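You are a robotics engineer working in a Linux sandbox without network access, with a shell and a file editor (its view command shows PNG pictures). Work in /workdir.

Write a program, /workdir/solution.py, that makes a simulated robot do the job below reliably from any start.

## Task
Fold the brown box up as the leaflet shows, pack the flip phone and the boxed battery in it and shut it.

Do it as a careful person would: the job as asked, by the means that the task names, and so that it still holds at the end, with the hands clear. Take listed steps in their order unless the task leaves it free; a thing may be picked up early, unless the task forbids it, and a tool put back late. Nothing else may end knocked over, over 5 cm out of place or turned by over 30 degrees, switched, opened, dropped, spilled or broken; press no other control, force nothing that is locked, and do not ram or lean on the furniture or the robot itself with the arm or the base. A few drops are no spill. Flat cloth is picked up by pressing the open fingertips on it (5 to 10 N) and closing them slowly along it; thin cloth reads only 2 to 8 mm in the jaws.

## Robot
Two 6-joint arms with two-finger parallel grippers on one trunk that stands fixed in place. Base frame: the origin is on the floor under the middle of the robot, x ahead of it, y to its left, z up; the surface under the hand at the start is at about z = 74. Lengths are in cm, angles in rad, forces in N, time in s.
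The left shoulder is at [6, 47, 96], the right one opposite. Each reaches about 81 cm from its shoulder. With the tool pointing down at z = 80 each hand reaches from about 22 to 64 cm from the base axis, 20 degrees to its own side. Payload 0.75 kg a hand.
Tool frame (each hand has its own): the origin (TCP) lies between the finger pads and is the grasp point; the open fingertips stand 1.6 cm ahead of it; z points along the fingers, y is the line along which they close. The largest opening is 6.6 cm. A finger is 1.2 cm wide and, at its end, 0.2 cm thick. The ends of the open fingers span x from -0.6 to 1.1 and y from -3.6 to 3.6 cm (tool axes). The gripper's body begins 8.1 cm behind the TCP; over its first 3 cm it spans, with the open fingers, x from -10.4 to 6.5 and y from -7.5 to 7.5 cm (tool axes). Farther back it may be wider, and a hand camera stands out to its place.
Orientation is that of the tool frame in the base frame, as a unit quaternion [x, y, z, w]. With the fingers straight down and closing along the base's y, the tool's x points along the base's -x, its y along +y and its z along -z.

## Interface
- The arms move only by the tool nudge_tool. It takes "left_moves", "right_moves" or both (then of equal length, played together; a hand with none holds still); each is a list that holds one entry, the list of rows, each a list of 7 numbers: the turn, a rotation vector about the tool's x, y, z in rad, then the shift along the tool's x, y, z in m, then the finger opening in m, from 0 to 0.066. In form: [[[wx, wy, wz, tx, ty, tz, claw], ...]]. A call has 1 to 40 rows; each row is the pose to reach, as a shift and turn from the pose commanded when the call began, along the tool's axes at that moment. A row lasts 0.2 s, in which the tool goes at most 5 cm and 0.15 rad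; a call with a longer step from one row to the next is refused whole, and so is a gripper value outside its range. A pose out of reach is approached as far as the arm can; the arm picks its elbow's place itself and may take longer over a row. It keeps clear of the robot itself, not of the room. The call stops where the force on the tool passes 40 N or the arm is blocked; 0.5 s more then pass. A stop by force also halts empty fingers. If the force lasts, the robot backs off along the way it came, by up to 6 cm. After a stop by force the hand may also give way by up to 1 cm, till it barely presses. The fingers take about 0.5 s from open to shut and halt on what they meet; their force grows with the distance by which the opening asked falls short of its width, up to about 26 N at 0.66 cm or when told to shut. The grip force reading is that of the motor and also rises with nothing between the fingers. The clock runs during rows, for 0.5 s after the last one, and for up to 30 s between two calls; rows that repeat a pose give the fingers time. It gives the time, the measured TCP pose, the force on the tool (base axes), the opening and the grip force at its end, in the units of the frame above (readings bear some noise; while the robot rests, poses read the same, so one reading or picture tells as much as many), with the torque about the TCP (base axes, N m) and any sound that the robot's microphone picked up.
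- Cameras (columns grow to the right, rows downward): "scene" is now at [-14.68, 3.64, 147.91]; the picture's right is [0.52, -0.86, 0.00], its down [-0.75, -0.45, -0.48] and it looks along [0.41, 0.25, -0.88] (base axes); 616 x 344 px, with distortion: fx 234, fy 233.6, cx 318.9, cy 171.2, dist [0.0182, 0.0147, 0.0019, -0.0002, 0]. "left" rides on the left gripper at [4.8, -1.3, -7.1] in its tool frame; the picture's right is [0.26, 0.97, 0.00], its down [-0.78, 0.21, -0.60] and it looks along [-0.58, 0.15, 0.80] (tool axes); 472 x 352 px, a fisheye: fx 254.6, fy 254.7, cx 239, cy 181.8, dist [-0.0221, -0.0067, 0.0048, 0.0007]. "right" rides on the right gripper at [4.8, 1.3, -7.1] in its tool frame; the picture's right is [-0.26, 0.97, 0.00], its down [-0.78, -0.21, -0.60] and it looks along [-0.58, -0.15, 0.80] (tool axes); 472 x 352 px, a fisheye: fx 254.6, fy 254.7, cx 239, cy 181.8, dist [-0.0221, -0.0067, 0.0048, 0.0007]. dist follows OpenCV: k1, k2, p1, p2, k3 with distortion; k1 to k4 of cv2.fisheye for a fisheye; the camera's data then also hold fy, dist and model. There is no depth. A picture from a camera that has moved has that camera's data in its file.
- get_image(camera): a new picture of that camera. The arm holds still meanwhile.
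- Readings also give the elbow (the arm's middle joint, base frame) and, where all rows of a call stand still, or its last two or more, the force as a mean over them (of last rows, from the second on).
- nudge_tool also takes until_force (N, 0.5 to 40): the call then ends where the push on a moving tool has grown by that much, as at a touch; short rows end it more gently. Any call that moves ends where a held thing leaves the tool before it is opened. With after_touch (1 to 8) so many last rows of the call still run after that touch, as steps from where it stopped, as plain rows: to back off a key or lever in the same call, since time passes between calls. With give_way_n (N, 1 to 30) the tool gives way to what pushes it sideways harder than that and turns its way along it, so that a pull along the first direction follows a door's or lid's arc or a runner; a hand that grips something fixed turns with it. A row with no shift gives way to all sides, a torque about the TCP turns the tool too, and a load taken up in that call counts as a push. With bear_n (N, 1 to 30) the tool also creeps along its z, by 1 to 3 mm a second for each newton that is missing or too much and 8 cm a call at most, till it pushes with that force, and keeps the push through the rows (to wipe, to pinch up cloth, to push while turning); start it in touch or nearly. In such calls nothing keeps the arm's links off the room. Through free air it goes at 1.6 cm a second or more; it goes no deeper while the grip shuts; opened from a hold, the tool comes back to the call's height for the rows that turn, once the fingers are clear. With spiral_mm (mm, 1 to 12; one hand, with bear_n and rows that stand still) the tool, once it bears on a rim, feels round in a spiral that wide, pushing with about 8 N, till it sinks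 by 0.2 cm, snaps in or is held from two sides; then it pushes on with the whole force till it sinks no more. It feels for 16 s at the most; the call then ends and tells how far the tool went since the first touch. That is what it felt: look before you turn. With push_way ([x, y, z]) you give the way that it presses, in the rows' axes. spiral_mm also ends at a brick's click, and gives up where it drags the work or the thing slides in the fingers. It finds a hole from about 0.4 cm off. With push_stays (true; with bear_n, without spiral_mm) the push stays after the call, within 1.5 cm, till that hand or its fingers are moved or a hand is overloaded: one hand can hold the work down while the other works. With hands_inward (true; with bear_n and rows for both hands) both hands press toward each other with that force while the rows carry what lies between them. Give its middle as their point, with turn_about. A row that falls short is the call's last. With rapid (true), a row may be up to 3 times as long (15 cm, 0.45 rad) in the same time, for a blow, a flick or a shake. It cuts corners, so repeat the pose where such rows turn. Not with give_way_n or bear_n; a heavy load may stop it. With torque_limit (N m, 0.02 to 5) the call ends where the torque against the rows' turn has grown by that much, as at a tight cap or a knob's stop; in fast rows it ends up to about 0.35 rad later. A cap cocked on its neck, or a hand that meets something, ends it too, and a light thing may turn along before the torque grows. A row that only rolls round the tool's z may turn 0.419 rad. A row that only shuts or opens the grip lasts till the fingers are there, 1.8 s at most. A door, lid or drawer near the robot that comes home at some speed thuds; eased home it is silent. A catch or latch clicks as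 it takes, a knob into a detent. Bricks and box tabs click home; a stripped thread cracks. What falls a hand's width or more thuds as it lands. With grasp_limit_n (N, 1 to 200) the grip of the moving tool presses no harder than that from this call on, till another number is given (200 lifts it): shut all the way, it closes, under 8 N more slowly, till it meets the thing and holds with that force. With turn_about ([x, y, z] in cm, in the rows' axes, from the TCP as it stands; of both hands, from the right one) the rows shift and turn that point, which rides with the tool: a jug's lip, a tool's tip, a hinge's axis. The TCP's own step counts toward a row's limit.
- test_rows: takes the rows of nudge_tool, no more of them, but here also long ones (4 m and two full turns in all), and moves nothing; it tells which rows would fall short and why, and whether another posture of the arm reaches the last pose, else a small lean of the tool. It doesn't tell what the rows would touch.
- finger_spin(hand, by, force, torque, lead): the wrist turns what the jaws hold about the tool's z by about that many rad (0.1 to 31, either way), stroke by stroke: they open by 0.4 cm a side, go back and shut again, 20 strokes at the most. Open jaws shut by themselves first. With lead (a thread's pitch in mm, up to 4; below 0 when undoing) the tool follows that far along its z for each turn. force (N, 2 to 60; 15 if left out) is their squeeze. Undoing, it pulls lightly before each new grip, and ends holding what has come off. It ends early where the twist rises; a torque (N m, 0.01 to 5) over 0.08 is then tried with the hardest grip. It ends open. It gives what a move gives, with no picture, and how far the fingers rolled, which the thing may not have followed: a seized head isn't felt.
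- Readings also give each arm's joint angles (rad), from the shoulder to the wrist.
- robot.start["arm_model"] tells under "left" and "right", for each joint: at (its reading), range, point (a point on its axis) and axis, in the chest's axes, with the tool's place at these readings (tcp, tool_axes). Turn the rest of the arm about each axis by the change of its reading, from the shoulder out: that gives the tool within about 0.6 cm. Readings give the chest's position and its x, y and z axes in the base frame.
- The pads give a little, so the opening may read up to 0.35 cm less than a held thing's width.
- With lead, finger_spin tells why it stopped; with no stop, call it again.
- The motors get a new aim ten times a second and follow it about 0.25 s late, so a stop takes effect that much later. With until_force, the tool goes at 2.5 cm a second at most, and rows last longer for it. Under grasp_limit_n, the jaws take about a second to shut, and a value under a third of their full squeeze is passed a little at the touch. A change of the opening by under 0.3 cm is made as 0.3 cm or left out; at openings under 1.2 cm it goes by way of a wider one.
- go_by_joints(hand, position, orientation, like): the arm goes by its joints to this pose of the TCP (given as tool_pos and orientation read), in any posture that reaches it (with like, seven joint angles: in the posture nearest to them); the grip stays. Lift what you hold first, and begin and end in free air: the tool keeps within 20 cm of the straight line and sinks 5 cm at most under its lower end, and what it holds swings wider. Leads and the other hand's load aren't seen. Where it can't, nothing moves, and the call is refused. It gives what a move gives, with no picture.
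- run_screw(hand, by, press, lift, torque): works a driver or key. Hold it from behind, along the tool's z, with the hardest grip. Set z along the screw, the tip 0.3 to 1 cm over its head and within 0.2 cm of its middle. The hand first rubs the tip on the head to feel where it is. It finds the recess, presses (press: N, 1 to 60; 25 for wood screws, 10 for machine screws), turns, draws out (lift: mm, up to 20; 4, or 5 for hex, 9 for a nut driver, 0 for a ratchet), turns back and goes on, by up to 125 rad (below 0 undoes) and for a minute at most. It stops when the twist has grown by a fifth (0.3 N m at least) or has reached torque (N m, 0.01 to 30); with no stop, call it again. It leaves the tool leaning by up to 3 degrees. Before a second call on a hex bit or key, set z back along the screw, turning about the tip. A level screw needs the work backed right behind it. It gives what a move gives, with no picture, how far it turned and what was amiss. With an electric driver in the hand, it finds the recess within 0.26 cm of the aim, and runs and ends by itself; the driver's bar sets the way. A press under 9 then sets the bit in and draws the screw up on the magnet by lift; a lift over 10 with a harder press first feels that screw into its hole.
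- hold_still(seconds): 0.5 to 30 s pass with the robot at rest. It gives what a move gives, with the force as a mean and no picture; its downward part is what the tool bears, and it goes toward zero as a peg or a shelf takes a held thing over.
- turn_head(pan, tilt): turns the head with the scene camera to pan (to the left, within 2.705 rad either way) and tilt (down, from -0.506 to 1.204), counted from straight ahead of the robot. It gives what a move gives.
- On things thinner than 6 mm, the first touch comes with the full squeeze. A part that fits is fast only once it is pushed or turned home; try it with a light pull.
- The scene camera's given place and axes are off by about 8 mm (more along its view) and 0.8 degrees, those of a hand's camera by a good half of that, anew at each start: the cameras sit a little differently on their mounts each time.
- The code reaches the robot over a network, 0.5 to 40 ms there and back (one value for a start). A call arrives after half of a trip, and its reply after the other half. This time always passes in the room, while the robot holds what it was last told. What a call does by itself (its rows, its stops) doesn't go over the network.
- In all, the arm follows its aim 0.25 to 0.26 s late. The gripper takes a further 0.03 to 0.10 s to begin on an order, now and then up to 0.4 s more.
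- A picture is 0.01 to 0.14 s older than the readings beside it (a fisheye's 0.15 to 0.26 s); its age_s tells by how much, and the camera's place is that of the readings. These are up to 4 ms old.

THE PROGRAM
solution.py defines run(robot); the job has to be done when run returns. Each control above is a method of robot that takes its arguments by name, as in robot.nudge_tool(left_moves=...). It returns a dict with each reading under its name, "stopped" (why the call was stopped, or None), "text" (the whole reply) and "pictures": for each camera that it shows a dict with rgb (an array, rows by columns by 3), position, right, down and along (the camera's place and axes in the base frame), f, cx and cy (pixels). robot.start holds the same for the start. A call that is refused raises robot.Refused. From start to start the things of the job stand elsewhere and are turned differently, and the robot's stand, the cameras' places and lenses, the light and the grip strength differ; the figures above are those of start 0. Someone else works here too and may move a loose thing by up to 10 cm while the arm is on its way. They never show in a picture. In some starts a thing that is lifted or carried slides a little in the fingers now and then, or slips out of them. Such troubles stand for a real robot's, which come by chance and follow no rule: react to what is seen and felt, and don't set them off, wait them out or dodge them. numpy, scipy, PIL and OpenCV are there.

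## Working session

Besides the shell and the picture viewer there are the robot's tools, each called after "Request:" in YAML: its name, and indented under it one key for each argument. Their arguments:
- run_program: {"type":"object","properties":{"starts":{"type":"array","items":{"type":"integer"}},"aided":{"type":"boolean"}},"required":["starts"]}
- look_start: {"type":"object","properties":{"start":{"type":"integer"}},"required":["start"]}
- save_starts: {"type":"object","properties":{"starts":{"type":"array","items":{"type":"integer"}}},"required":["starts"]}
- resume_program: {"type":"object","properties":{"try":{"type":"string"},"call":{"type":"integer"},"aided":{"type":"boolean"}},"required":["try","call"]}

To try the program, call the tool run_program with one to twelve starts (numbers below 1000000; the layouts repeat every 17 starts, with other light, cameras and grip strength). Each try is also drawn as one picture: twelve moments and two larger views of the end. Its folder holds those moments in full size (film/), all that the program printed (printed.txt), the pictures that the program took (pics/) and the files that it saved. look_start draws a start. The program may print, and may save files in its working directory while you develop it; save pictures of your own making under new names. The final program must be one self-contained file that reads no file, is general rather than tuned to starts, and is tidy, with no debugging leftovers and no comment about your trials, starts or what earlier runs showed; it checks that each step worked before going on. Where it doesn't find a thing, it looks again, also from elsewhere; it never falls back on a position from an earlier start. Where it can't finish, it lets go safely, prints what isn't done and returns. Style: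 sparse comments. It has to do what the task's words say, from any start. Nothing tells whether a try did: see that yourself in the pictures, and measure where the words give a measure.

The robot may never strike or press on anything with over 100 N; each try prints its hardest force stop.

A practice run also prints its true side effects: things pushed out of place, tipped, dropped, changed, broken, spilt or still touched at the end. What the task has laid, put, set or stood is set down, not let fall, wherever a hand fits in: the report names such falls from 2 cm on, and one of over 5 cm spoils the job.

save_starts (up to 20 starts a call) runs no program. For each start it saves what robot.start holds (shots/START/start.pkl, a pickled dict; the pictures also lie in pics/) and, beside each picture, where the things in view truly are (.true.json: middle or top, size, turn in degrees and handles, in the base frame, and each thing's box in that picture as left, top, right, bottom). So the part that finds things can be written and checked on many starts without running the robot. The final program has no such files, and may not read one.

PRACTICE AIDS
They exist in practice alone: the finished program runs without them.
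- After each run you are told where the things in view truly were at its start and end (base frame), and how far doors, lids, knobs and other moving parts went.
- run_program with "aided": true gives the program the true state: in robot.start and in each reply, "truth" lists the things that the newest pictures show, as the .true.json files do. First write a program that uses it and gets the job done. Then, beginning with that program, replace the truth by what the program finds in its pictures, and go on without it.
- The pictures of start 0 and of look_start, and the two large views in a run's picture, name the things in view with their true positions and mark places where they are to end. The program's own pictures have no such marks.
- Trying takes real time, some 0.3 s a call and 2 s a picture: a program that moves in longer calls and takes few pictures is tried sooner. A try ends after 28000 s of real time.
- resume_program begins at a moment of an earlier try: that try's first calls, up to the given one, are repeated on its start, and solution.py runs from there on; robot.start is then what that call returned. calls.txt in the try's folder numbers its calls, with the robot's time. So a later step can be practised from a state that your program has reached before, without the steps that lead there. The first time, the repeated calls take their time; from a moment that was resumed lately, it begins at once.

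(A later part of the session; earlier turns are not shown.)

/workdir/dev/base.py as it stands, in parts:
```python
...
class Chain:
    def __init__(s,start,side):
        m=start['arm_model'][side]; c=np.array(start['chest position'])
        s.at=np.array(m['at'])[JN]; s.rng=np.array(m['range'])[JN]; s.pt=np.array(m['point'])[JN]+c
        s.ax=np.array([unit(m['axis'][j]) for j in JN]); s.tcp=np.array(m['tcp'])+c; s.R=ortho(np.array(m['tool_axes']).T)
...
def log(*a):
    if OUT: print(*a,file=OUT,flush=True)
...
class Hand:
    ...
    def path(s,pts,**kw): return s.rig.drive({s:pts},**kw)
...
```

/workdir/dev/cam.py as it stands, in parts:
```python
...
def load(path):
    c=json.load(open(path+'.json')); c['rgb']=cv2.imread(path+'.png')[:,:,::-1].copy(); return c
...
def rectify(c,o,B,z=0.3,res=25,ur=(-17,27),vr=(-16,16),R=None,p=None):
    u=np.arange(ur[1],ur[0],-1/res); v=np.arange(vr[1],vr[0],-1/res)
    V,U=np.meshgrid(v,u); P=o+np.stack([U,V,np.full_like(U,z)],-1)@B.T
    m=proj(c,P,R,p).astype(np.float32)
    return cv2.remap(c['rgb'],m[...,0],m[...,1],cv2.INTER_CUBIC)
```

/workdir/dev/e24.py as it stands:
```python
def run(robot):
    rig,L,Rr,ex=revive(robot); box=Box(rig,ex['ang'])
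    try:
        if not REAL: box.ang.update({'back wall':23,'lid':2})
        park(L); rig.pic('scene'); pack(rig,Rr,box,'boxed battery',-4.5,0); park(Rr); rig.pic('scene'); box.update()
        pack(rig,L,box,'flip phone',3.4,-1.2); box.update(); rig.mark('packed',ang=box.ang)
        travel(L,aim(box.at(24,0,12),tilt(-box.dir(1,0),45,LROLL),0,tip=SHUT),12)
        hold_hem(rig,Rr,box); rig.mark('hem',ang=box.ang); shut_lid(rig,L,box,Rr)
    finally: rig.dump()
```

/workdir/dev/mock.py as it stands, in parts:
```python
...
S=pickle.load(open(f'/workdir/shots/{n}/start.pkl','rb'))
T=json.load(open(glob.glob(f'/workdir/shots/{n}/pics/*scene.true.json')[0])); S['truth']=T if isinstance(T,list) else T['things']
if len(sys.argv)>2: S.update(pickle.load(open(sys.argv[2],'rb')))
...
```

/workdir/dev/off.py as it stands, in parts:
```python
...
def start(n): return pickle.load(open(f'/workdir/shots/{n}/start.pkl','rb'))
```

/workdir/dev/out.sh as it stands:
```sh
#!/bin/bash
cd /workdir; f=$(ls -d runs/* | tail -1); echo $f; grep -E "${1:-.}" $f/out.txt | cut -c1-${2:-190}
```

```bash
cd /workdir; dev/out.sh 'RES [^{]|!|MARK' 200 | sed -E 's/ (wt|iw|fw|rs|ls|rbe|lbe|lfe|rfe)=[0-9-]+//g'
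```

```text
runs/039_start2
RES grasp 4.15 9.9
RES #371 low [ 0.26 -4.49  1.09] g4.11 16N F[ 0.  1. -5.] [36.9 3.0 74.10 y96 t0] bw=23 lf=74 rlW=97 llW=93
RES #373 set [ 0.24 -4.61  0.86] g5.03 0N F[-5. -7.  0.] [37.1 2.9 74.10 y96 t0] bw=23 lf=74 rlW=97 llW=93
RES placed [ 0.01 -4.73  0.93] -271.0 0
RES grasp 5.07 12.0
RES #387 low [0.15 3.25 1.31] g5.07 12N F[-3.  4. -3.] [37.1 2.9 74.10 y96 t0] bw=23 llW=93 rlW=97
RES #389 set [0.25 2.02 0.48] g5.85 0N F[-4.  3.  0.] [37.1 2.9 74.10 y96 t0] bw=23 llW=93 rlW=97
RES placed [0.21 1.99 1.03] -90.00000000000001 0
MARK packed 390
RES #394 hem [-5.53  0.22  4.21] g0.00 16N F[ 3. -6. 24.] [37.1 2.9 74.10 y96 t0] lf=74 bw=23 rlW=97 llW=93
MARK hem 394
RES #396 under [17.6  -0.39  2.41] g0.00 0N F[-4.  3.  4.] [37.1 2.9 74.10 y96 t0] lf=74 rlW=97 llW=93 bw=24
RES #397 (55, 10, 8, 35, 0) [11.29  0.19 10.91] g0.00 0N F[-2.  3. -6.] [37.1 3.0 74.20 y96 t0] lf=74 l=7 rlW=97 llW=93 bw=59
RES #398 (90, 27, 6, 38, 5) [ 2.63  0.01 10.3 ] g5.07 1N F[-5.  6.  4.] [37.1 3.0 74.10 y96 t0] l=28 bw=91 lf=74 rlW=97 llW=93
RES #399 (89, 55, 5.5, 50, 6.6) [0.88 0.01 8.67] g6.53 0N F[-9. 14. 14.] [37.1 3.0 74.10 y96 t0] l=49 lf=74 bw=91 rlW=97 llW=93
RES #400 holder off  [37.1 2.9 74.10 y96 t0] l=53 bw=91 lf=74 rlW=97 llW=93
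RES #401 ready [ 1.23 -0.09  6.9 ] g6.60 1N F[-5.  5.  4.] [37.1 3.0 74.10 y96 t0] l=62 bw=91 lf=74 rlW=97 llW=93
MARK half 401
RES #405 on flap [-5.6  -0.18  7.78] g0.00 16N F[-5. -5.  3.] [37.1 3.0 74.10 y96 t0] lf=74 l=62 bw=91 rlW=97 llW=93
RES #406 (86, 67, 85) [-4.43  0.24  7.38] g0.00 16N F[-4. -8.  4.] [37.1 3.0 74.10 y96 t0] lf=90 l=63 bw=90 rlW=97 llW=93
RES #407 (84, 70, 108) [-2.71  0.91  6.57] g0.00 17N F[ -5. -15.   2.] [37.0 3.0 74.10 y96 t0] lf=134 l=71 bw=84 llW=93 rlW=97
RES #408 (84, 76, 104) [-2.96  1.11  5.66] g0.00 17N F[ 1. -7.  5.] [37.0 3.0 74.10 y96 t0] lf=131 l=73 bw=86 llW=93 rlW=97
RES #409 (85, 82, 97) [-3.38  1.12  4.43] g0.00 16N F[ 1. -6.  2.] [37.0 2.9 74.10 y96 t0] lf=124 l=78 bw=86 llW=93 rlW=97
RES #410 other off [0.88 0.31 4.85] g6.32 1N F[ 0. -3.  5.] [37.0 3.0 74.10 y96 t0] bw=87 l=90 lf=89 rlW=96 llW=93
RES #411 home 8 [ 0.9  -0.08  4.2 ] g6.29 0N F[-8. 10. 13.] [37.2 3.2 74.10 y96 t0] bw=91 l=93 lf=87 rlW=96 llW=93
RES #412 home 15 [ 0.92 -0.1   4.21] g6.36 2N F[ 1. -2. 21.] [37.2 3.2 74.10 y96 t0] bw=91 l=93 lf=87 rlW=96 llW=93
RES #413 home 22 [ 1.14 -0.12  4.19] g6.39 4N F[-3.  2. 30.] [37.2 3.2 74.10 y96 t0] bw=88 l=96 lf=84 rlW=96 llW=93
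MARK down 414
RES #415 up 0 [ 0.16 -0.24  4.59] g6.60 0N F[-0. -1. -2.] [37.3 3.1 74.10 y96 t0] l=94 bw=87 lf=86 rlW=96 llW=93
RES #416 up 1 [ 0.8  -0.23  5.05] g6.60 0N F[ 5. -7. -5.] [37.3 3.1 74.10 y96 t0] bw=87 l=94 lf=86 rlW=96 llW=93
RES #417 up 5 [ 2.01 -0.24  9.01] g6.60 0N F[ 6. -8. -4.] [37.3 3.1 74.10 y96 t0] lf=86 l=94 bw=87 rlW=96 llW=93
RES #418 end  [37.3 3.1 74.10 y96 t0] lf=86 l=94 bw=87 rlW=96 llW=93
```

View /workdir/runs/039_start2/film.png

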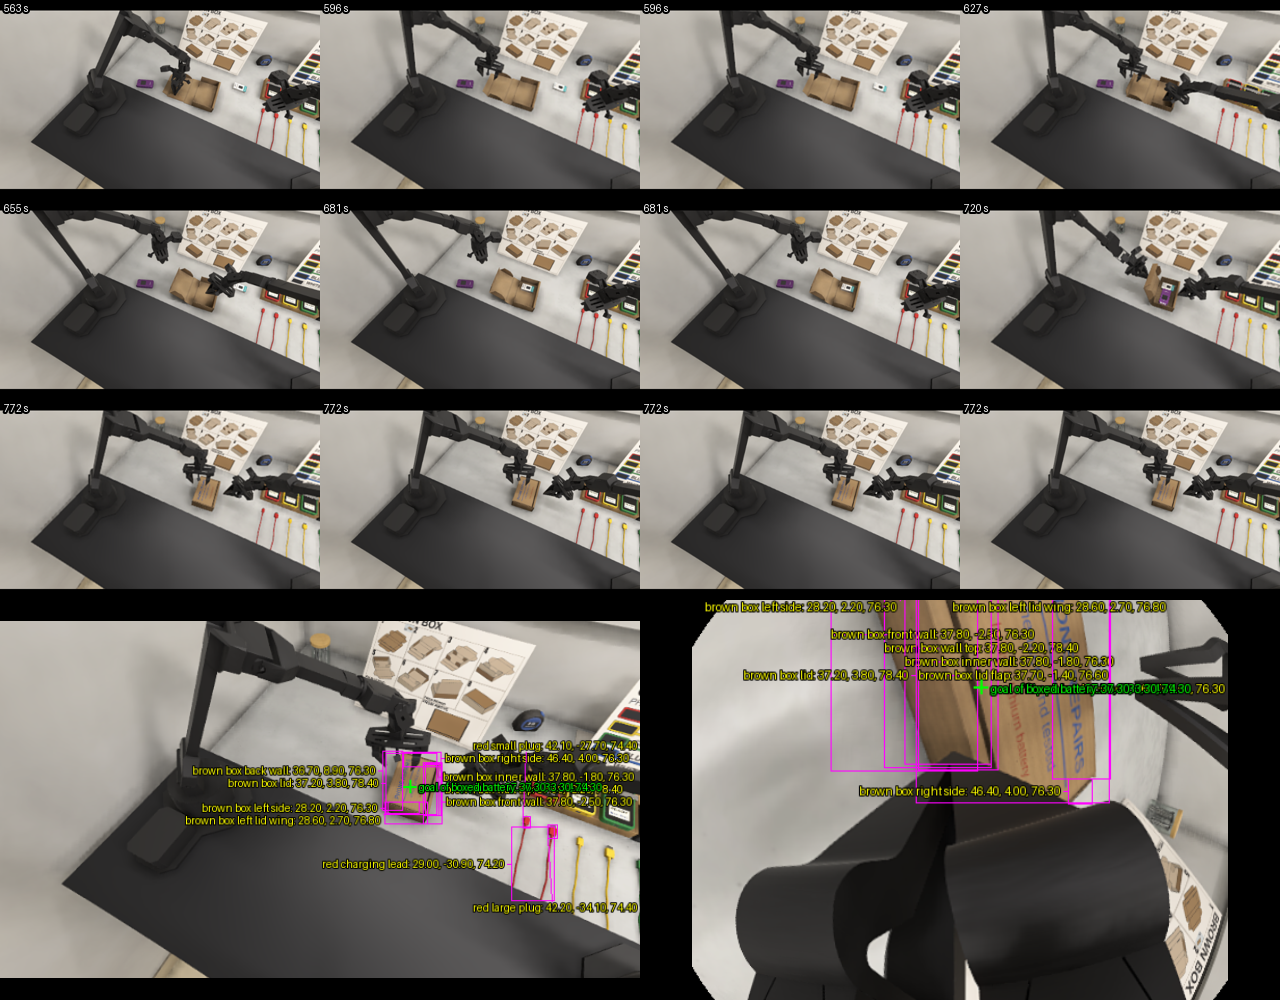

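```bash
cd /workdir
for f in off cam flat fit3 g4 x2; do echo "## $f"; cat dev/$f.py; done; ls runs; python3 -c "
import pickle,glob
for f in sorted(glob.glob('runs/*/log.pkl')):
    L=pickle.load(open(f,'rb')); 
    if L: print(f,len(L),{c:sum(l['cam']==c for l in L) for c in ('left','right','scene')})
"
```

```text
## off
import sys; sys.path.insert(0,'/workdir/dev')
g={'__name__':'offline'}; exec(open('/workdir/dev/base.py').read(),g); globals().update({k:v for k,v in g.items() if not k.startswith('__')})
def start(n): return pickle.load(open(f'/workdir/shots/{n}/start.pkl','rb'))
## cam
import numpy as np, cv2, json
from scipy.spatial.transform import Rotation as Rot
def load(path):
    c=json.load(open(path+'.json')); c['rgb']=cv2.imread(path+'.png')[:,:,::-1].copy(); return c
def camR(c):
    R=np.column_stack([c['right'],c['down'],c['along']]); u,_,vt=np.linalg.svd(R); return u@vt
def proj_cam(c,X):
    d=np.array(c['dist'])
    if c['model']=='fisheye':
        r=np.hypot(X[...,0],X[...,1])+1e-12; th=np.arctan2(r,X[...,2]); t2=th*th
        s=th*(1+t2*(d[0]+t2*(d[1]+t2*(d[2]+t2*d[3]))))/r
        x,y=X[...,0]*s,X[...,1]*s
    else:
        a,b=X[...,0]/X[...,2],X[...,1]/X[...,2]; r2=a*a+b*b; k=1+r2*(d[0]+r2*(d[1]+r2*d[4]))
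        x=a*k+2*d[2]*a*b+d[3]*(r2+2*a*a); y=b*k+d[2]*(r2+2*b*b)+2*d[3]*a*b
    return np.stack([c['f']*x+c['cx'],c['fy']*y+c['cy']],-1)
def proj(c,P,R=None,p=None):
    R=camR(c) if R is None else R; p=np.array(c['position']) if p is None else p
    return proj_cam(c,(np.asarray(P,float)-p)@R)
def rays(c,uv):
    uv=np.asarray(uv,float).reshape(-1,1,2); K=np.array([[c['f'],0,c['cx']],[0,c['fy'],c['cy']],[0,0,1]])
    if c['model']=='fisheye': n=cv2.fisheye.undistortPoints(uv,K,np.array(c['dist'],float))
    else: n=cv2.undistortPoints(uv,K,np.array(c['dist'],float))
    n=n.reshape(-1,2); v=np.column_stack([n,np.ones(len(n))]); return v/np.linalg.norm(v,axis=1)[:,None]
def boxframe(cx,cy,yaw):
    a=np.radians(yaw+90); return np.array([cx,cy,74.0]),np.array([[np.cos(a),-np.sin(a),0],[np.sin(a),np.cos(a),0],[0,0,1]])
def rectify(c,o,B,z=0.3,res=25,ur=(-17,27),vr=(-16,16),R=None,p=None):
    u=np.arange(ur[1],ur[0],-1/res); v=np.arange(vr[1],vr[0],-1/res)
    V,U=np.meshgrid(v,u); P=o+np.stack([U,V,np.full_like(U,z)],-1)@B.T
    m=proj(c,P,R,p).astype(np.float32)
    return cv2.remap(c['rgb'],m[...,0],m[...,1],cv2.INTER_CUBIC)
## flat
import sys; sys.path.insert(0,'/workdir/dev')
from cam import *
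import pickle
from scipy.optimize import least_squares
from scipy.ndimage import map_coordinates, gaussian_filter
np.set_printoptions(precision=2,suppress=True,linewidth=200)
chains=[[(-14.69,3.4),(-14.69,0)],[(-14.99,6.6),(-14.99,3.6)],[(-10.7,8.87),(-14.69,8.62),(-14.69,6.85)],
 [(-5.4,13.26),(-8.86,13.26),(-10.87,12.26),(-10.87,9.42)],[(5.38,13.45),(-5.38,13.45)],[(10.39,9.42),(10.39,12.26),(8.38,13.26),(5.4,13.26)],
 [(19.6,8.95),(18.3,12.22),(14.6,12.22),(13.1,11.62),(11.3,10.2),(10.62,9.0)],[(23.83,0),(23.83,7.06),(20.6,8.15)],
 [(-5.21,3.21),(-5.21,6.87),(-4.73,6.87),(-4.73,3.21),(-5.21,3.21)]]
X=[];N=[]
for ch in chains:
    for a,b in zip(ch,ch[1:]):
        for s in [np.array([a,b]),np.array([(b[0],-b[1]),(a[0],-a[1])])]:
            dd=s[1]-s[0]; n=max(1,int(np.linalg.norm(dd)/.35)); t=(np.arange(n)+1)/(n+1); X.append(s[0]+t[:,None]*dd); dd=dd/np.linalg.norm(dd); N.append(np.tile([dd[1],-dd[0]],(n,1)))
X=np.vstack(X);N=np.vstack(N); X=np.column_stack([X,np.full(len(X),.28)]); N=np.column_stack([N,np.zeros(len(N))])
def pose(v,x): return Rot.from_rotvec(x[3:]).as_matrix()@v['R'],v['p']+x[:3]
def match(v,x,rng):
    R,c=pose(v,x); cam=v['c']
    a=proj(cam,X,R,c); T=np.cross([0,0,1],N); t=proj(cam,X+0.02*T,R,c)-a; b=proj(cam,X+0.02*N,R,c)-a
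    n=np.column_stack([t[:,1],-t[:,0]]); n/=np.linalg.norm(n,axis=1)[:,None]; n*=np.sign((n*b).sum(1))[:,None]
    s=np.arange(-rng,rng+.01,0.25); Q=a[:,None]+s[None,:,None]*n[:,None]
    f=lambda im,Q: map_coordinates(im,[Q[...,1],Q[...,0]],order=1,cval=np.nan)
    g=f(v['ch'],Q-0.6*n[:,None])-f(v['ch'],Q+0.6*n[:,None]); bad=np.isnan(g)|~(f(v['free'],Q)>.99); g=np.where(bad,0,g)
    k=g.argmax(1); i=np.arange(len(k)); ok=(g[i,k]>10)&(k>0)&(k<len(s)-1)&(bad.mean(1)<.3)
    w=np.clip(g-0.6*g[i,k][:,None],0,None)*(np.abs(s[None]-s[k][:,None])<1.6); off=(w*s).sum(1)/(w.sum(1)+1e-9)
    return ok,a+off[:,None]*n,n
def resid(v,x,m):
    ok,q,n=m; R,c=pose(v,x); return ((proj(v['c'],X[ok],R,c)-q[ok])*n[ok]).sum(1)
def fit(c,o,B):
    im=c['rgb'].astype(float); ch=gaussian_filter(im[...,0]-im[...,2],0.6)
    dark=cv2.morphologyEx((im.max(2)<65).astype(np.uint8),cv2.MORPH_OPEN,np.ones((7,7))); free=1.0-cv2.dilate(dark,np.ones((7,7)))
    v=dict(c=c,ch=ch,free=free,R=B.T@camR(c),p=B.T@(np.array(c['position'])-o)); x=np.zeros(6)
    for rng in [35,25,20,15,10,6,4,3,2.5]:
        m=match(v,x,rng)
        if m[0].sum()<20: return None
        r=least_squares(lambda y:np.r_[resid(v,y,m),y[:3]*.3,y[3:]*5],x,loss='soft_l1',f_scale=max(.4,rng/8)); x=r.x
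    R,p=pose(v,x)
    return dict(R=B@R,p=o+B@p,n=int(m[0].sum()),e=np.median(np.abs(resid(v,x,m))),sd=np.sqrt(np.diag(np.linalg.inv(r.jac.T@r.jac))))
if __name__=='__main__':
    for run in sys.argv[1:]:
        L=pickle.load(open(f'/workdir/runs/{run}/log.pkl','rb')); t=[x for l in L for x in l['truth'] if x['name']=='brown box'][0]
        o,B=boxframe(*t['centre'][:2],t['yaw']); F=[fit(l['pic'],o,B) for l in L]
        pickle.dump(F,open(f'/workdir/runs/{run}/fit.pkl','wb')); print(run,[(f['n'],round(float(f['e']),2)) if f else None for f in F])
## fit3
from off import *
from cam import camR
from scipy.optimize import least_squares
def grav(ch,q):
    p,R,P,A=ch.fk(q)
    # point masses: upper arm, forearm (2), wrist, gripper
    C=[(1,(P[1]*.35+P[2]*.65),.8),(2,(P[2]+P[3])/2,.32),(3,(P[3]*.3+P[4]*.7),.41),(4,(P[4]*.4+P[5]*.6),.12),(5,p+R@[-1.0,0,-11.5],.6)]
    return np.array([sum(A[i]@np.cross(c-P[i],[0,0,-9.8*m]) for k,c,m in C if k>=i) for i in range(6)])/100
def data(run,st,side):
    L=pickle.load(open(f'/workdir/runs/{run}/log.pkl','rb')); F=pickle.load(open(f'/workdir/runs/{run}/fit.pkl','rb')); T=pickle.load(open(f'/workdir/runs/{run}/trace.pkl','rb'))
    ch=Chain(start(st),side); D=[]
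    for l,f in zip(L,F):
        if l['cam']!=side or not f or f['n']<120 or f['e']>.2 or f['sd'][:3].max()>.6: continue
        r=l['read']; i=[k for k,t in enumerate(T) if t['side']==side and t['read']['t']==r['t']][0]; t=T[i]
        q=np.array(r[side+'_joint angles'])[JN]; tp=np.array(r[side+'_tool_pos']); tR=Rot.from_quat(r[side+'_orientation']).as_matrix(); c=l['pic']
        q,_=ch.ik(tp,tR,q)
        D.append(dict(q=q,e=q-t['q'],dq=t['q']-T[i-1]['q'],g=grav(ch,q),R=f['R'],p=f['p'],cp=tR.T@(c['position']-tp),cR=tR.T@camR(c)))
    return ch,D
def fit(ch,D,feats):
    cp=np.mean([x['cp'] for x in D],0); cR=ortho(np.mean([x['cR'] for x in D],0)); nf=len(feats)
    Fe=[np.array([f(x) for f in feats]).reshape(nf,6) for x in D]
    def res(x):
        out=[]
        for dd,fe in zip(D,Fe):
            p,R,P,A=ch.fk(dd['q']+d(x[:6]+(x[12:].reshape(nf,6)*fe).sum(0))); pc=p+R@(cp+x[6:9]); Rc=R@rot(d(x[9:12]))@cR
            w=logr(dd['R']@Rc.T); out.append(np.r_[dd['p']-pc+np.cross(w,p-pc),np.degrees(w)*.3])
        return np.array(out)
    x=least_squares(lambda x:np.r_[res(x).ravel(),x[:6]*.02,x[6:9]*.1,x[9:12]*.1,x[12:]*.02],np.zeros(12+6*nf),loss='soft_l1',f_scale=.2).x
    r=res(x); return x,r
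if __name__=='__main__':
  FE={'none':[],'g':[lambda x:x['g']],'g,dir':[lambda x:x['g'],lambda x:np.tanh(x['dq']/.02)],'g,e':[lambda x:x['g'],lambda x:np.degrees(x['e'])],'g,sg,dir':[lambda x:x['g'],lambda x:np.tanh(x['g']/.1),lambda x:np.tanh(x['dq']/.02)],'g,sg,dir,e':[lambda x:x['g'],lambda x:np.tanh(x['g']/.1),lambda x:np.tanh(x['dq']/.02),lambda x:np.degrees(x['e'])]}
  for run,st in [('006_start2',2),('006_start6',6)]:
    for side in ['left','right']:
        ch,D=data(run,st,side); print(run,side,len(D))
        for k,f in FE.items():
            x,r=fit(ch,D,f); print('  ',k,'rms',r[:,:3].std(0),r[:,3:].std(0)/.3)
        print('      off',x[:6],'mount',x[6:12]); print(x[12:].reshape(-1,6))
## g4
from off import *
from cam import *
from scipy.optimize import least_squares
from scipy.ndimage import map_coordinates, gaussian_filter
def edges(g,P):
    xa,xb,yo,sa,so,sb,si,zb,yb=P; X=[];T=[]
    for s in (1,-1):
        for a,b,n,sg in [((xa,yo,1.6),(xa+sa*4,yo+so*4,-2.4),16,1),((xa,yb,1.6),(xb,yb,zb),5,-1),((xb,yb,zb),(xb-sb*4,si*4,-2.4),16,-1)]:
            a=np.array(a)*[1,s,1]+[0,s*g/2,0]; b=np.array(b)*[1,s,1]+[0,s*g/2,0]; t=(np.arange(n)+1)/(n+1)
            X.append(a+t[:,None]*(b-a)); T.append(np.tile(unit(b-a)*sg*s,(n,1)))
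    return np.vstack(X),np.vstack(T)
def camp(v,x): return v['cR']@rot(d(x[3:])),v['cp']+x[:3]
def match(v,im,g,x,P,rng):
    X,T=edges(g,P); R,p=camp(v,x); a=proj(v['c'],X,R,p); t=proj(v['c'],X+.02*T,R,p)-a; n=np.column_stack([t[:,1],-t[:,0]]); n/=np.linalg.norm(n,axis=1)[:,None]; n*=SG
    s=np.arange(-rng,rng+.01,.25); Q=a[:,None]+s[None,:,None]*n[:,None]; f=lambda Q: map_coordinates(im,[Q[...,1],Q[...,0]],order=1,mode='nearest')
    G=f(Q+.6*n[:,None])-f(Q-.6*n[:,None]); k=G.argmax(1); i=np.arange(len(k)); ok=(G[i,k]>14)&(k>0)&(k<len(s)-1)
    w=np.clip(G-.6*G[i,k][:,None],0,None)*(np.abs(s[None]-s[k][:,None])<1.6); return ok,a+((w*s).sum(1)/(w.sum(1)+1e-9))[:,None]*n,n
def res(v,g,x,P,m):
    X,_=edges(g,P); return ((proj(v['c'],X,*camp(v,x))-m[1])*m[2]).sum(1)[m[0]]
def view(c,r,side):
    tp=np.array(r[side+'_tool_pos']); tR=Rot.from_quat(r[side+'_orientation']).as_matrix()
    return dict(c=c,cp=tR.T@(c['position']-tp),cR=tR.T@camR(c),ims=[(gaussian_filter(c['rgb'].mean(2),.6),6.6)],x=np.zeros(6),side=side)
V=[view(start(s)['pictures'][side],start(s),side) for s in range(17) for side in('left','right')]
for l in pickle.load(open('/workdir/runs/007_start2/log.pkl','rb'))[7:19]:
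    if float(l['tag'])>3: V[4+(l['cam']=='right')]['ims'].append((gaussian_filter(l['pic']['rgb'].mean(2),.6),float(l['tag'])))
P=np.array([.8,-.2,.15,.24,.4,.34,.08,1.6,0])
best=None
for SG in (1,-1):
    m=match(V[4],*V[4]['ims'][0],np.array([.76,-.22,-.5,0,0,0]),P,8); print(SG,m[0].sum())
    if best is None or m[0].sum()>best[0]: best=(m[0].sum(),SG)
SG=best[1]
def fit(v,rngs):
    for rng in rngs:
        M=[match(v,im,g,v['x'],P,rng) for im,g in v['ims']]
        v['x']=least_squares(lambda x:np.concatenate([res(v,g,x,P,m) for (im,g),m in zip(v['ims'],M)]+[x[:3]*.3,x[3:]*1]),v['x'],loss='soft_l1',f_scale=max(.3,rng/8)).x
    r=np.concatenate([res(v,g,v['x'],P,m) for (im,g),m in zip(v['ims'],M)]); v['e']=np.median(np.abs(r)); v['n']=len(r); v['M']=M
for v in V: fit(v,[35,25,15,8,4])
for it in range(3):
    G=[v for v in V if v['n']>50 and v['e']<1.5]
    def f(y):
        xs=y[9:].reshape(-1,6)
        return np.concatenate([res(v,g,x,y[:9],m) for v,x in zip(G,xs) for (im,g),m in zip(v['ims'],v['M'])]+[xs[:,:3].ravel()*.5,xs[:,3:].ravel()*1,xs.mean(0)*30])
    y=least_squares(f,np.r_[P,np.concatenate([v['x'] for v in G])],loss='soft_l1',f_scale=.5,x_scale='jac',max_nfev=25).x; P=y[:9]
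    for v,x in zip(G,y[9:].reshape(-1,6)): v['x']=x
    for v in V: fit(v,[6,3])
    print(P.round(3),len(G))
for k,v in enumerate(V):
  if k//2 in(0,2,6): print(k//2,v['side'],v['n'],round(v['e'],2),v['x'])
print(np.mean([v['x'] for v in G],0), V[0]['cp'],V[0]['cR'].round(4).tolist(),V[1]['cp'],V[1]['cR'].round(4).tolist())
## x2
def setup(robot):
    rig=Rig(robot)
    rig.L.set_off(d(np.array(OFFL))); rig.Rt.set_off(d(np.array(OFFR)))
    return rig,rig.L,rig.Rt
SHUT=np.array([.25,0,1.6])
def finger(R,g=6.6):
    return np.array([.25,(-1 if R[2,1]>0 else 1)*(g/2+.1),1.6])
OFFL= [0.09, 0.01, -0.48, -0.01, 0.6, -4.5]
OFFR= [1.39, -0.07, 0.64, -2.46, -2.69, 0.49]
002_start0
003_start0
003_start6
004_start0
005_start0
006_start2
006_start6
007_start2
008_start2
009_start2
010_start2
011_start2
011_start6
012_start2
013_start2
014_start2
015_start2
016_start2
017_start2
018_start2
019_start2
020_start2
021_start2
022_start2
023_start2
024_start2
025_start2
026_start2
027_start2
028_start2
029_start2
030_start2
031_start2
032_start2
033_start2
034_start2
035_start2
036_start2
037_start2
038_start2
039_start2
runs/003_start0/log.pkl 22 {'left': 12, 'right': 10, 'scene': 0}
runs/003_start6/log.pkl 22 {'left': 12, 'right': 10, 'scene': 0}
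runs/004_start0/log.pkl 9 {'left': 7, 'right': 2, 'scene': 0}
runs/005_start0/log.pkl 11 {'left': 11, 'right': 0, 'scene': 0}
runs/006_start2/log.pkl 74 {'left': 37, 'right': 37, 'scene': 0}
runs/006_start6/log.pkl 74 {'left': 37, 'right': 37, 'scene': 0}
runs/007_start2/log.pkl 20 {'left': 6, 'right': 13, 'scene': 1}
runs/008_start2/log.pkl 9 {'left': 9, 'right': 0, 'scene': 0}
runs/009_start2/log.pkl 8 {'left': 8, 'right': 0, 'scene': 0}
runs/010_start2/log.pkl 1 {'left': 1, 'right': 0, 'scene': 0}
runs/013_start2/log.pkl 1 {'left': 1, 'right': 0, 'scene': 0}
runs/015_start2/log.pkl 1 {'left': 1, 'right': 0, 'scene': 0}
runs/028_start2/log.pkl 2 {'left': 0, 'right': 1, 'scene': 1}
runs/031_start2/log.pkl 2 {'left': 2, 'right': 0, 'scene': 0}
runs/037_start2/log.pkl 2 {'left': 0, 'right': 0, 'scene': 2}
runs/038_start2/log.pkl 2 {'left': 0, 'right': 0, 'scene': 2}
runs/039_start2/log.pkl 3 {'left': 0, 'right': 0, 'scene': 3}
```

```bash
cd /workdir/dev; python3 fit3.py 2>&1 | head -70; cat e14.py e15.py e17.py e20.py e21.py
```

```text
006_start2 left 37
   none rms [0.14 0.16 0.09] [0.31 0.36 0.89]
   g rms [0.14 0.16 0.09] [0.3  0.35 0.87]
   g,dir rms [0.12 0.15 0.08] [0.24 0.31 0.5 ]
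   g,e rms [0.13 0.14 0.08] [0.29 0.39 0.6 ]
   g,sg,dir rms [0.12 0.15 0.08] [0.23 0.31 0.5 ]
   g,sg,dir,e rms [0.11 0.15 0.08] [0.22 0.3  0.49]
      off [ 0.07  0.14 -0.13  0.03  0.55 -4.43] mount [ 0.76 -0.22 -0.5  -0.15 -0.22  0.17]
[[-0.   -0.03 -0.07 -4.5  -0.94 -0.04]
 [-0.    0.14 -0.13  0.56  0.11  0.43]
 [-0.17 -0.13 -0.24 -0.27 -0.15 -0.8 ]
 [-0.25 -0.02 -0.13  0.09 -0.25  0.01]]
006_start2 right 36
   none rms [0.3  0.23 0.19] [0.64 0.83 1.29]
   g rms [0.3  0.23 0.18] [0.64 0.72 1.21]
   g,dir rms [0.21 0.21 0.18] [0.55 0.56 0.87]
   g,e rms [0.27 0.22 0.17] [0.59 0.58 1.05]
   g,sg,dir rms [0.22 0.2  0.17] [0.53 0.55 0.86]
   g,sg,dir,e rms [0.22 0.2  0.16] [0.53 0.57 0.84]
      off [ 1.33  0.46 -0.33 -2.51 -2.87  0.46] mount [-0.15  0.04  0.41 -0.79  0.01  0.01]
[[ 0.   -0.15  0.42  5.63  1.52 -0.1 ]
 [ 0.    0.46 -0.33 -0.74  0.05 -0.71]
 [-0.37  0.16 -0.19 -0.36 -0.11 -1.24]
 [-0.26  0.34  0.03 -0.22 -0.15 -0.64]]
006_start6 left 37
   none rms [0.11 0.18 0.11] [0.43 0.36 0.77]
   g rms [0.1  0.18 0.1 ] [0.43 0.31 0.75]
   g,dir rms [0.1  0.16 0.08] [0.37 0.29 0.49]
   g,e rms [0.1  0.15 0.09] [0.42 0.3  0.53]
   g,sg,dir rms [0.09 0.16 0.07] [0.37 0.29 0.47]
   g,sg,dir,e rms [0.09 0.16 0.08] [0.37 0.28 0.46]
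      off [-0.64  0.31 -0.2   0.53  1.4  -2.87] mount [-0.78  0.13  0.13 -0.26  0.    0.12]
[[-0.   -0.05 -0.06  0.09 -3.57 -0.1 ]
 [-0.    0.31 -0.2  -0.14  0.67 -0.52]
 [-0.15 -0.08 -0.11 -0.34 -0.09 -0.46]
 [ 0.05  0.02  0.12  0.15  0.25  0.3 ]]
006_start6 right 36
   none rms [0.27 0.2  0.31] [0.59 0.82 1.14]
   g rms [0.27 0.2  0.3 ] [0.58 0.69 1.03]
   g,dir rms [0.23 0.16 0.28] [0.52 0.52 0.72]
   g,e rms [0.28 0.18 0.29] [0.58 0.56 0.74]
   g,sg,dir rms [0.23 0.15 0.28] [0.5  0.52 0.73]
   g,sg,dir,e rms [0.15 0.12 0.28] [0.49 0.5  0.7 ]
      off [ 2.2   0.29 -0.87 -5.07 -3.52 -1.43] mount [ 0.79 -0.08  0.    0.21 -0.03 -0.03]
[[ 0.   -0.03  0.44  1.45 -1.09 -0.21]
 [-0.    0.29 -0.87 -0.17  2.45 -1.79]
 [-0.54 -0.2  -0.29 -0.3  -0.29 -0.81]
 [-1.31 -0.08 -0.05  0.42 -0.08  0.47]]
def run(robot):
    rig,L,Rr,ex=revive(robot); box=Box(rig)
    try:
        p,yaw,t=thing(rig,'boxed battery'); p[2]=74+ZT+1.6+.3
        pick_place(rig,Rr,p,frame(-UP,hd(yaw)),np.array([51,-13.5,p[2]]),frame(-UP,hd(180)),1.5); park(Rr)
        move_box(rig,L,box,[(35,6,50),(35.5,9,80)]); rig.mark('moved',ang=box.ang)
        fold(rig,L,box,'right side',1,142,80); note(rig,box,'side2'); rig.mark('side2',ang=box.ang)
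        move_box(rig,L,box,[(37.5,3,85)],-1,15); rig.mark('station',ang=box.ang)
        hold_down(rig,L,box,9,-1.5,(-1,0),48,6.6); rig.mark('hold1',ang=box.ang)
        ear(rig,Rr,box,-1,1,1,0); ear(rig,Rr,box,-1,-1,-1,20); rig.mark('ears1',ang=box.ang)
    finally: rig.dump()
def run(robot):
    rig,L,Rr,ex=revive(robot); box=Box(rig,ex['ang'])
    try:
        ear(rig,Rr,box,-1,1,18); ear(rig,Rr,box,-1,-1,20); rig.mark('ears1',ang=box.ang)
        let_go(L); hold_down(rig,Rr,box,-8.5,0,(1,0),50,6.6)
        ear(rig,L,box,1,1,12); ear(rig,L,box,1,-1,16); let_go(Rr); park(L); rig.mark('ears2',ang=box.ang)
    finally: rig.dump()
def run(robot):
    rig,L,hand,ex=revive(robot); box=Box(rig,ex['ang'])
    U=box.dir(1,0); k=np.sign(tilt(U,45,ROLL)[:,1]@U); tipf=lambda: np.array([.25,k*hand.width()/2,1.6])
    def Q(g,phi,z,F,gg=None): return aim(box.at(-5.7+g*np.cos(d(phi)),0,z),tilt(U,90-phi,ROLL),g if gg is None else gg,-UP*F,np.array([.25,k*g/2,1.6]))
    try:
        for a in((2.9,-2,1.2,3),(2.9,-2,1.2,0),(2.2,-2,1.2,0),(1.6,-2,1.2,0),(.92,-2,1.3,0,0)):
            hand.path([Q(*a)],v=.4,hold=2,touch=True); note(rig,box,str(a),hand,tipf()); log(rig.last['text'] if len(a)==5 else '')
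        rig.wait(2); note(rig,box,'wait',hand,tipf())
        hand.path([Q(.92,-2,1.2,0,2.5)],touch=True,hold=2); note(rig,box,'open',hand,tipf())
        if box.ang and ang(rig,'inner wall')+ang(rig,'wall top')>170: hand.go(hand.p+UP*5,hand.R,touch=True); box.update(); note(rig,box,'off')
        rig.mark('rolled',ang=box.ang)
    finally: rig.dump()
def fine(rig,tag=''): 
    T={t['name'][10:]:t for t in rig.last['truth']}
    try: a,b,c=[T[k]['now'] for k in('front wall','wall top','inner wall')]
    except KeyError: log('RES missing'); return
    D=lambda a: np.array([-np.cos(d(a)),np.sin(d(a))]); p=np.array([-5.65,.14])+4.33*D(a)+.64*D(a+b)+4.37*D(a+b+c)
    log('RES',tag,a,b,c,'tip %.3f %.3f'%tuple(p),[T[k]['now'] for k in('left side','right side') if k in T],'t',[t['tilt'] for t in rig.last['truth'] if t['name']=='brown box'],rig.Rt.force(),rig.Rt.width())
def run(robot):
    rig,L,hand,ex=revive(robot); box=Box(rig,ex['ang'])
    U=box.dir(1,0); k=np.sign(tilt(U,45,ROLL)[:,1]@U); tipf=lambda: np.array([.25,k*hand.width()/2,1.6])
    def Q(g,phi,z,F,gg=None,v=0): return aim(box.at(-5.7+g*np.cos(d(phi)),v,z),tilt(U,90-phi,ROLL),g if gg is None else gg,-UP*F,np.array([.25,k*g/2,1.6]))
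    try:
        for a in((2.5,-2,1.2,0),(.92,-2,1.2,0,0),(.92,-2,.8,20,0),(.92,-8,.8,20,0),(.92,-12,.8,20,0),(.92,0,.8,20,0),(.92,-12,.8,20,0),(.92,0,.8,20,0),(.92,-12,.8,20,0),(.92,0,.8,20,0),(.92,-12,.8,20,0),(.92,-2,1,0,0),(2.5,-2,1.2,0)):
            hand.path([Q(*a)],v=.6,hold=2,touch=True); fine(rig,a)
        hand.go(hand.p+UP*5,hand.R,touch=True); box.update()
        R=tilt(U,90,0); p=box.at(-4.8,0,4.6); hand.go(p+UP*1.5,R,6.6,tip=SHUT); hand.settle(); hand.go(p,R,6.6,tip=SHUT,v=.5,touch=True)
        for F in (15,32):
            hand.go(p,R,6.6,-UP*F,SHUT,hold=2); fine(rig,F)
        for s in (-1,1,-1,1):
            hand.go(p,R,6.6,-UP*28+U*s*5,SHUT,hold=2); fine(rig,s)
        hand.go(p+UP*.5,R,6.6,tip=SHUT,touch=True); hand.go(p+UP*2,R,6.6,tip=SHUT); fine(rig,'off')
        rig.mark('seated',ang=box.ang)
    finally: rig.dump()
def run(robot):
    rig,L,Rr,ex=revive(robot); box=Box(rig,ex['ang'])
    try:
        let_go(Rr,6); park(Rr)
        fold(rig,L,box,'right lid wing',1,160,90,hold=6); rig.mark('wing1',ang=box.ang)
        fold(rig,L,box,'left lid wing',1,160,90,hold=6); rig.mark('wing2',ang=box.ang)
        fold(rig,L,box,'lid flap',1,150,84,hold=6); rig.mark('flap',ang=box.ang)
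    finally: rig.dump()
```

```bash
cd /workdir; python3 - <<'E'
import pickle,cv2,numpy as np,glob
L=pickle.load(open('runs/039_start2/log.pkl','rb'))
a=[cv2.resize(l['pic']['rgb'][70:250,270:510,::-1],None,fx=2.6,fy=2.6,interpolation=cv2.INTER_CUBIC) for l in (L[0],L[2])]
top=np.hstack(a)
L=pickle.load(open('runs/028_start2/log.pkl','rb'))+pickle.load(open('runs/031_start2/log.pkl','rb'))+pickle.load(open('runs/015_start2/log.pkl','rb'))
b=[l['pic']['rgb'][:,:,::-1] for l in L if l['cam']!='scene']
bot=np.hstack([b[0],b[1],b[3]]); W=max(top.shape[1],bot.shape[1])
pad=lambda x: np.pad(x,((0,0),(0,W-x.shape[1]),(0,0)))
cv2.imwrite('/tmp/a.png',np.vstack([pad(top),pad(bot)]))
print({k:(v if k!='rgb' else v.shape) for k,v in L[0]['pic'].items()})
E
```

```text
{'position': array([36.94, -6.83, 92.98]), 'right': array([-0.9497,  0.3087,  0.0519]), 'down': array([0.2802, 0.7646, 0.5804]), 'along': array([ 0.1396,  0.5658, -0.8127]), 'f': 254.6, 'cx': 239.0, 'cy': 181.8, 'fy': 254.7, 'dist': array([-0.0221, -0.0067,  0.0048,  0.0007]), 'model': 'fisheye', 'age_s': 0.223, 'rgb': (352, 472, 3)}
```

View /tmp/a.png

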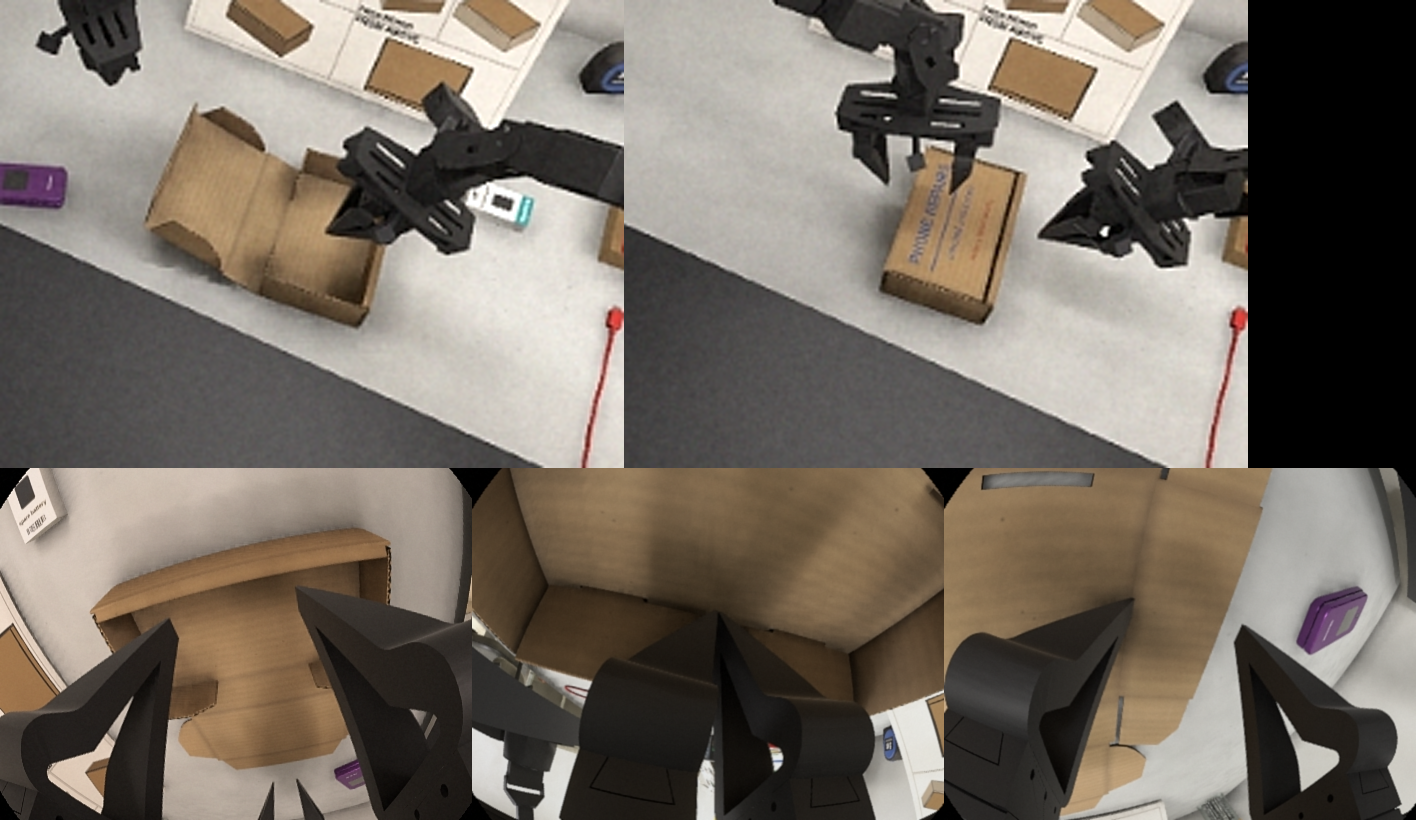

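```bash
cd /workdir/dev; cat > /tmp/t.py <<'E'
import sys; sys.path.insert(0,'/workdir/dev')
from off import *
from cam import *
import glob
ims=[]
for n in range(17):
    S=start(n); T=json.load(open(glob.glob(f'/workdir/shots/{n}/pics/*scene.true.json')[0])); T=T if isinstance(T,list) else T['things']
    g=lambda k:[t for t in T if t['name']==k]
    o=[]
    for k in('brown box','flip phone','boxed battery'):
        t=g(k); o.append('%5.1f %5.1f %4.0f'%(*t[0]['centre'][:2],t[0]['yaw']+(90 if k=='brown box' else 0)) if t else '      -        ')
    print(n,' | '.join(o),np.round(S['left_tool_pos']),np.round(S['right_tool_pos']),np.round(S['pictures']['scene']['position']),S['head pan, tilt'],np.round(S['chest position'],1))
    c=S['pictures']['scene']; im=rectify(c,np.array([0,0,74.]),np.eye(3),z=0,res=3,ur=(15,75),vr=(-35,70)).copy()
    cv2.putText(im,str(n),(5,175),0,.6,(255,0,0),2); ims.append(im)
ims+= [ims[0]*0]*3
cv2.imwrite('/tmp/a.png',np.vstack([np.hstack(ims[i:i+4]) for i in range(0,20,4)])[:,:,::-1])
E
python3 /tmp/t.py
```

```text
0  35.6  15.4  -18 |  43.4  42.3 -143 |  43.8  -9.8   30 [ 34.  37. 103.] [29.  2. 94.] [-15.   4. 148.] [0.545, 1.068] [-0. -0. 96.]
1  37.2  15.3  -13 |  48.8  40.7  165 |  45.6 -14.4  -53 [ 35.  27. 100.] [35. -4. 96.] [-12.  -1. 150.] [-0.115, 0.775] [ 0.  0. 96.]
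2  34.9   9.5   12 |  29.2  36.7  -63 |  47.9  -9.3  177 [45. 37. 97.] [35. -4. 97.] [-14.   3. 148.] [0.466, 1.054] [-0.  0. 96.]
3  36.3  21.3  -18 |  39.7  38.2  -33 |  38.4  -2.6    7 [ 37.  47. 103.] [28.  5. 94.] [-12.   1. 149.] [0.119, 0.876] [ 0.  0. 96.]
4  37.0  12.4  -12 |  55.0  41.3  -96 |  54.9 -14.8  162 [ 40.  35. 102.] [ 29.  -1. 106.] [-12.   3. 151.] [0.3, 0.74] [-0.  0. 96.]
5  38.0  19.9  -10 |  53.2  40.4  172 |  46.7  -6.5  -51 [ 40.  38. 106.] [ 29.  -2. 105.] [-13.   1. 148.] [0.087, 1.009] [-0.  0. 96.]
6  37.3  15.5    3 |  42.1  42.7   -9 |  35.1  -5.7  -18 [33. 44. 99.] [ 29.   0. 105.] [-14.   3. 148.] [0.483, 1.052] [-0. -0. 96.]
7  31.3  20.6   27 |  31.4  53.1   47 |  30.8 -14.8  161 [ 30.  42. 103.] [29.  2. 94.] [-14.   1. 148.] [0.195, 1.082] [-0. -0. 96.]
8  34.4  15.3   33 |  45.1  47.9  -76 |  45.2  -8.8  -80 [42. 38. 99.] [29.  1. 98.] [-14.   2. 148.] [0.265, 1.101] [ 0. -0. 96.]
9  37.4  13.7  -13 |  49.8  35.9 -149 |  41.2 -11.1  177 [ 38.  31. 106.] [ 29.   0. 105.] [-13.   1. 149.] [0.066, 0.932] [-0. -0. 96.]
10  41.8  18.7  -14 |  53.5  40.0  122 |  49.8 -14.0  146 [ 41.  41. 106.] [ 39. -61.  93.] [-13.   4. 150.] [0.473, 0.756] [ 0.  0. 96.]
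11  32.4  19.1    3 |  45.8  41.0 -152 |  39.5  -3.8  -12 [ 28.  40. 106.] [29.  1. 99.] [-13.   5. 150.] [0.616, 0.75] [-0.  0. 96.]
12  35.8  17.0  -12 |  50.1  40.5   49 |  50.8 -13.0  104 [ 34.  32. 100.] [ 29.  -2. 106.] [-13.  -1. 149.] [-0.089, 0.979] [ 0. -0. 96.]
13  35.3  12.7   11 |  44.7  41.4 -177 |  42.2  -5.8  121 [ 33.  26. 107.] [ 39. -60.  93.] [-14.   2. 148.] [0.23, 1.051] [-0.  0. 96.]
14  37.2   8.6    8 |  30.8  37.3  -78 |  53.7 -10.7   57 [ 37.  36. 105.] [ 38. -64.  94.] [-14.   4. 149.] [0.546, 0.866] [ 0. -0. 96.]
15  35.6  18.3    5 |  42.5  40.0  -86 |  30.3 -14.0  -48 [44. 40. 98.] [29.  1. 94.] [-14.   1. 148.] [0.211, 1.075] [ 0.  0. 96.]
16  35.9  12.7   36 |  35.9  46.1  133 |  29.8  -9.7  -44 [ 30.  38. 103.] [35.  1. 97.] [-12.   0. 150.] [0.002, 0.855] [ 0. -0. 96.]
```

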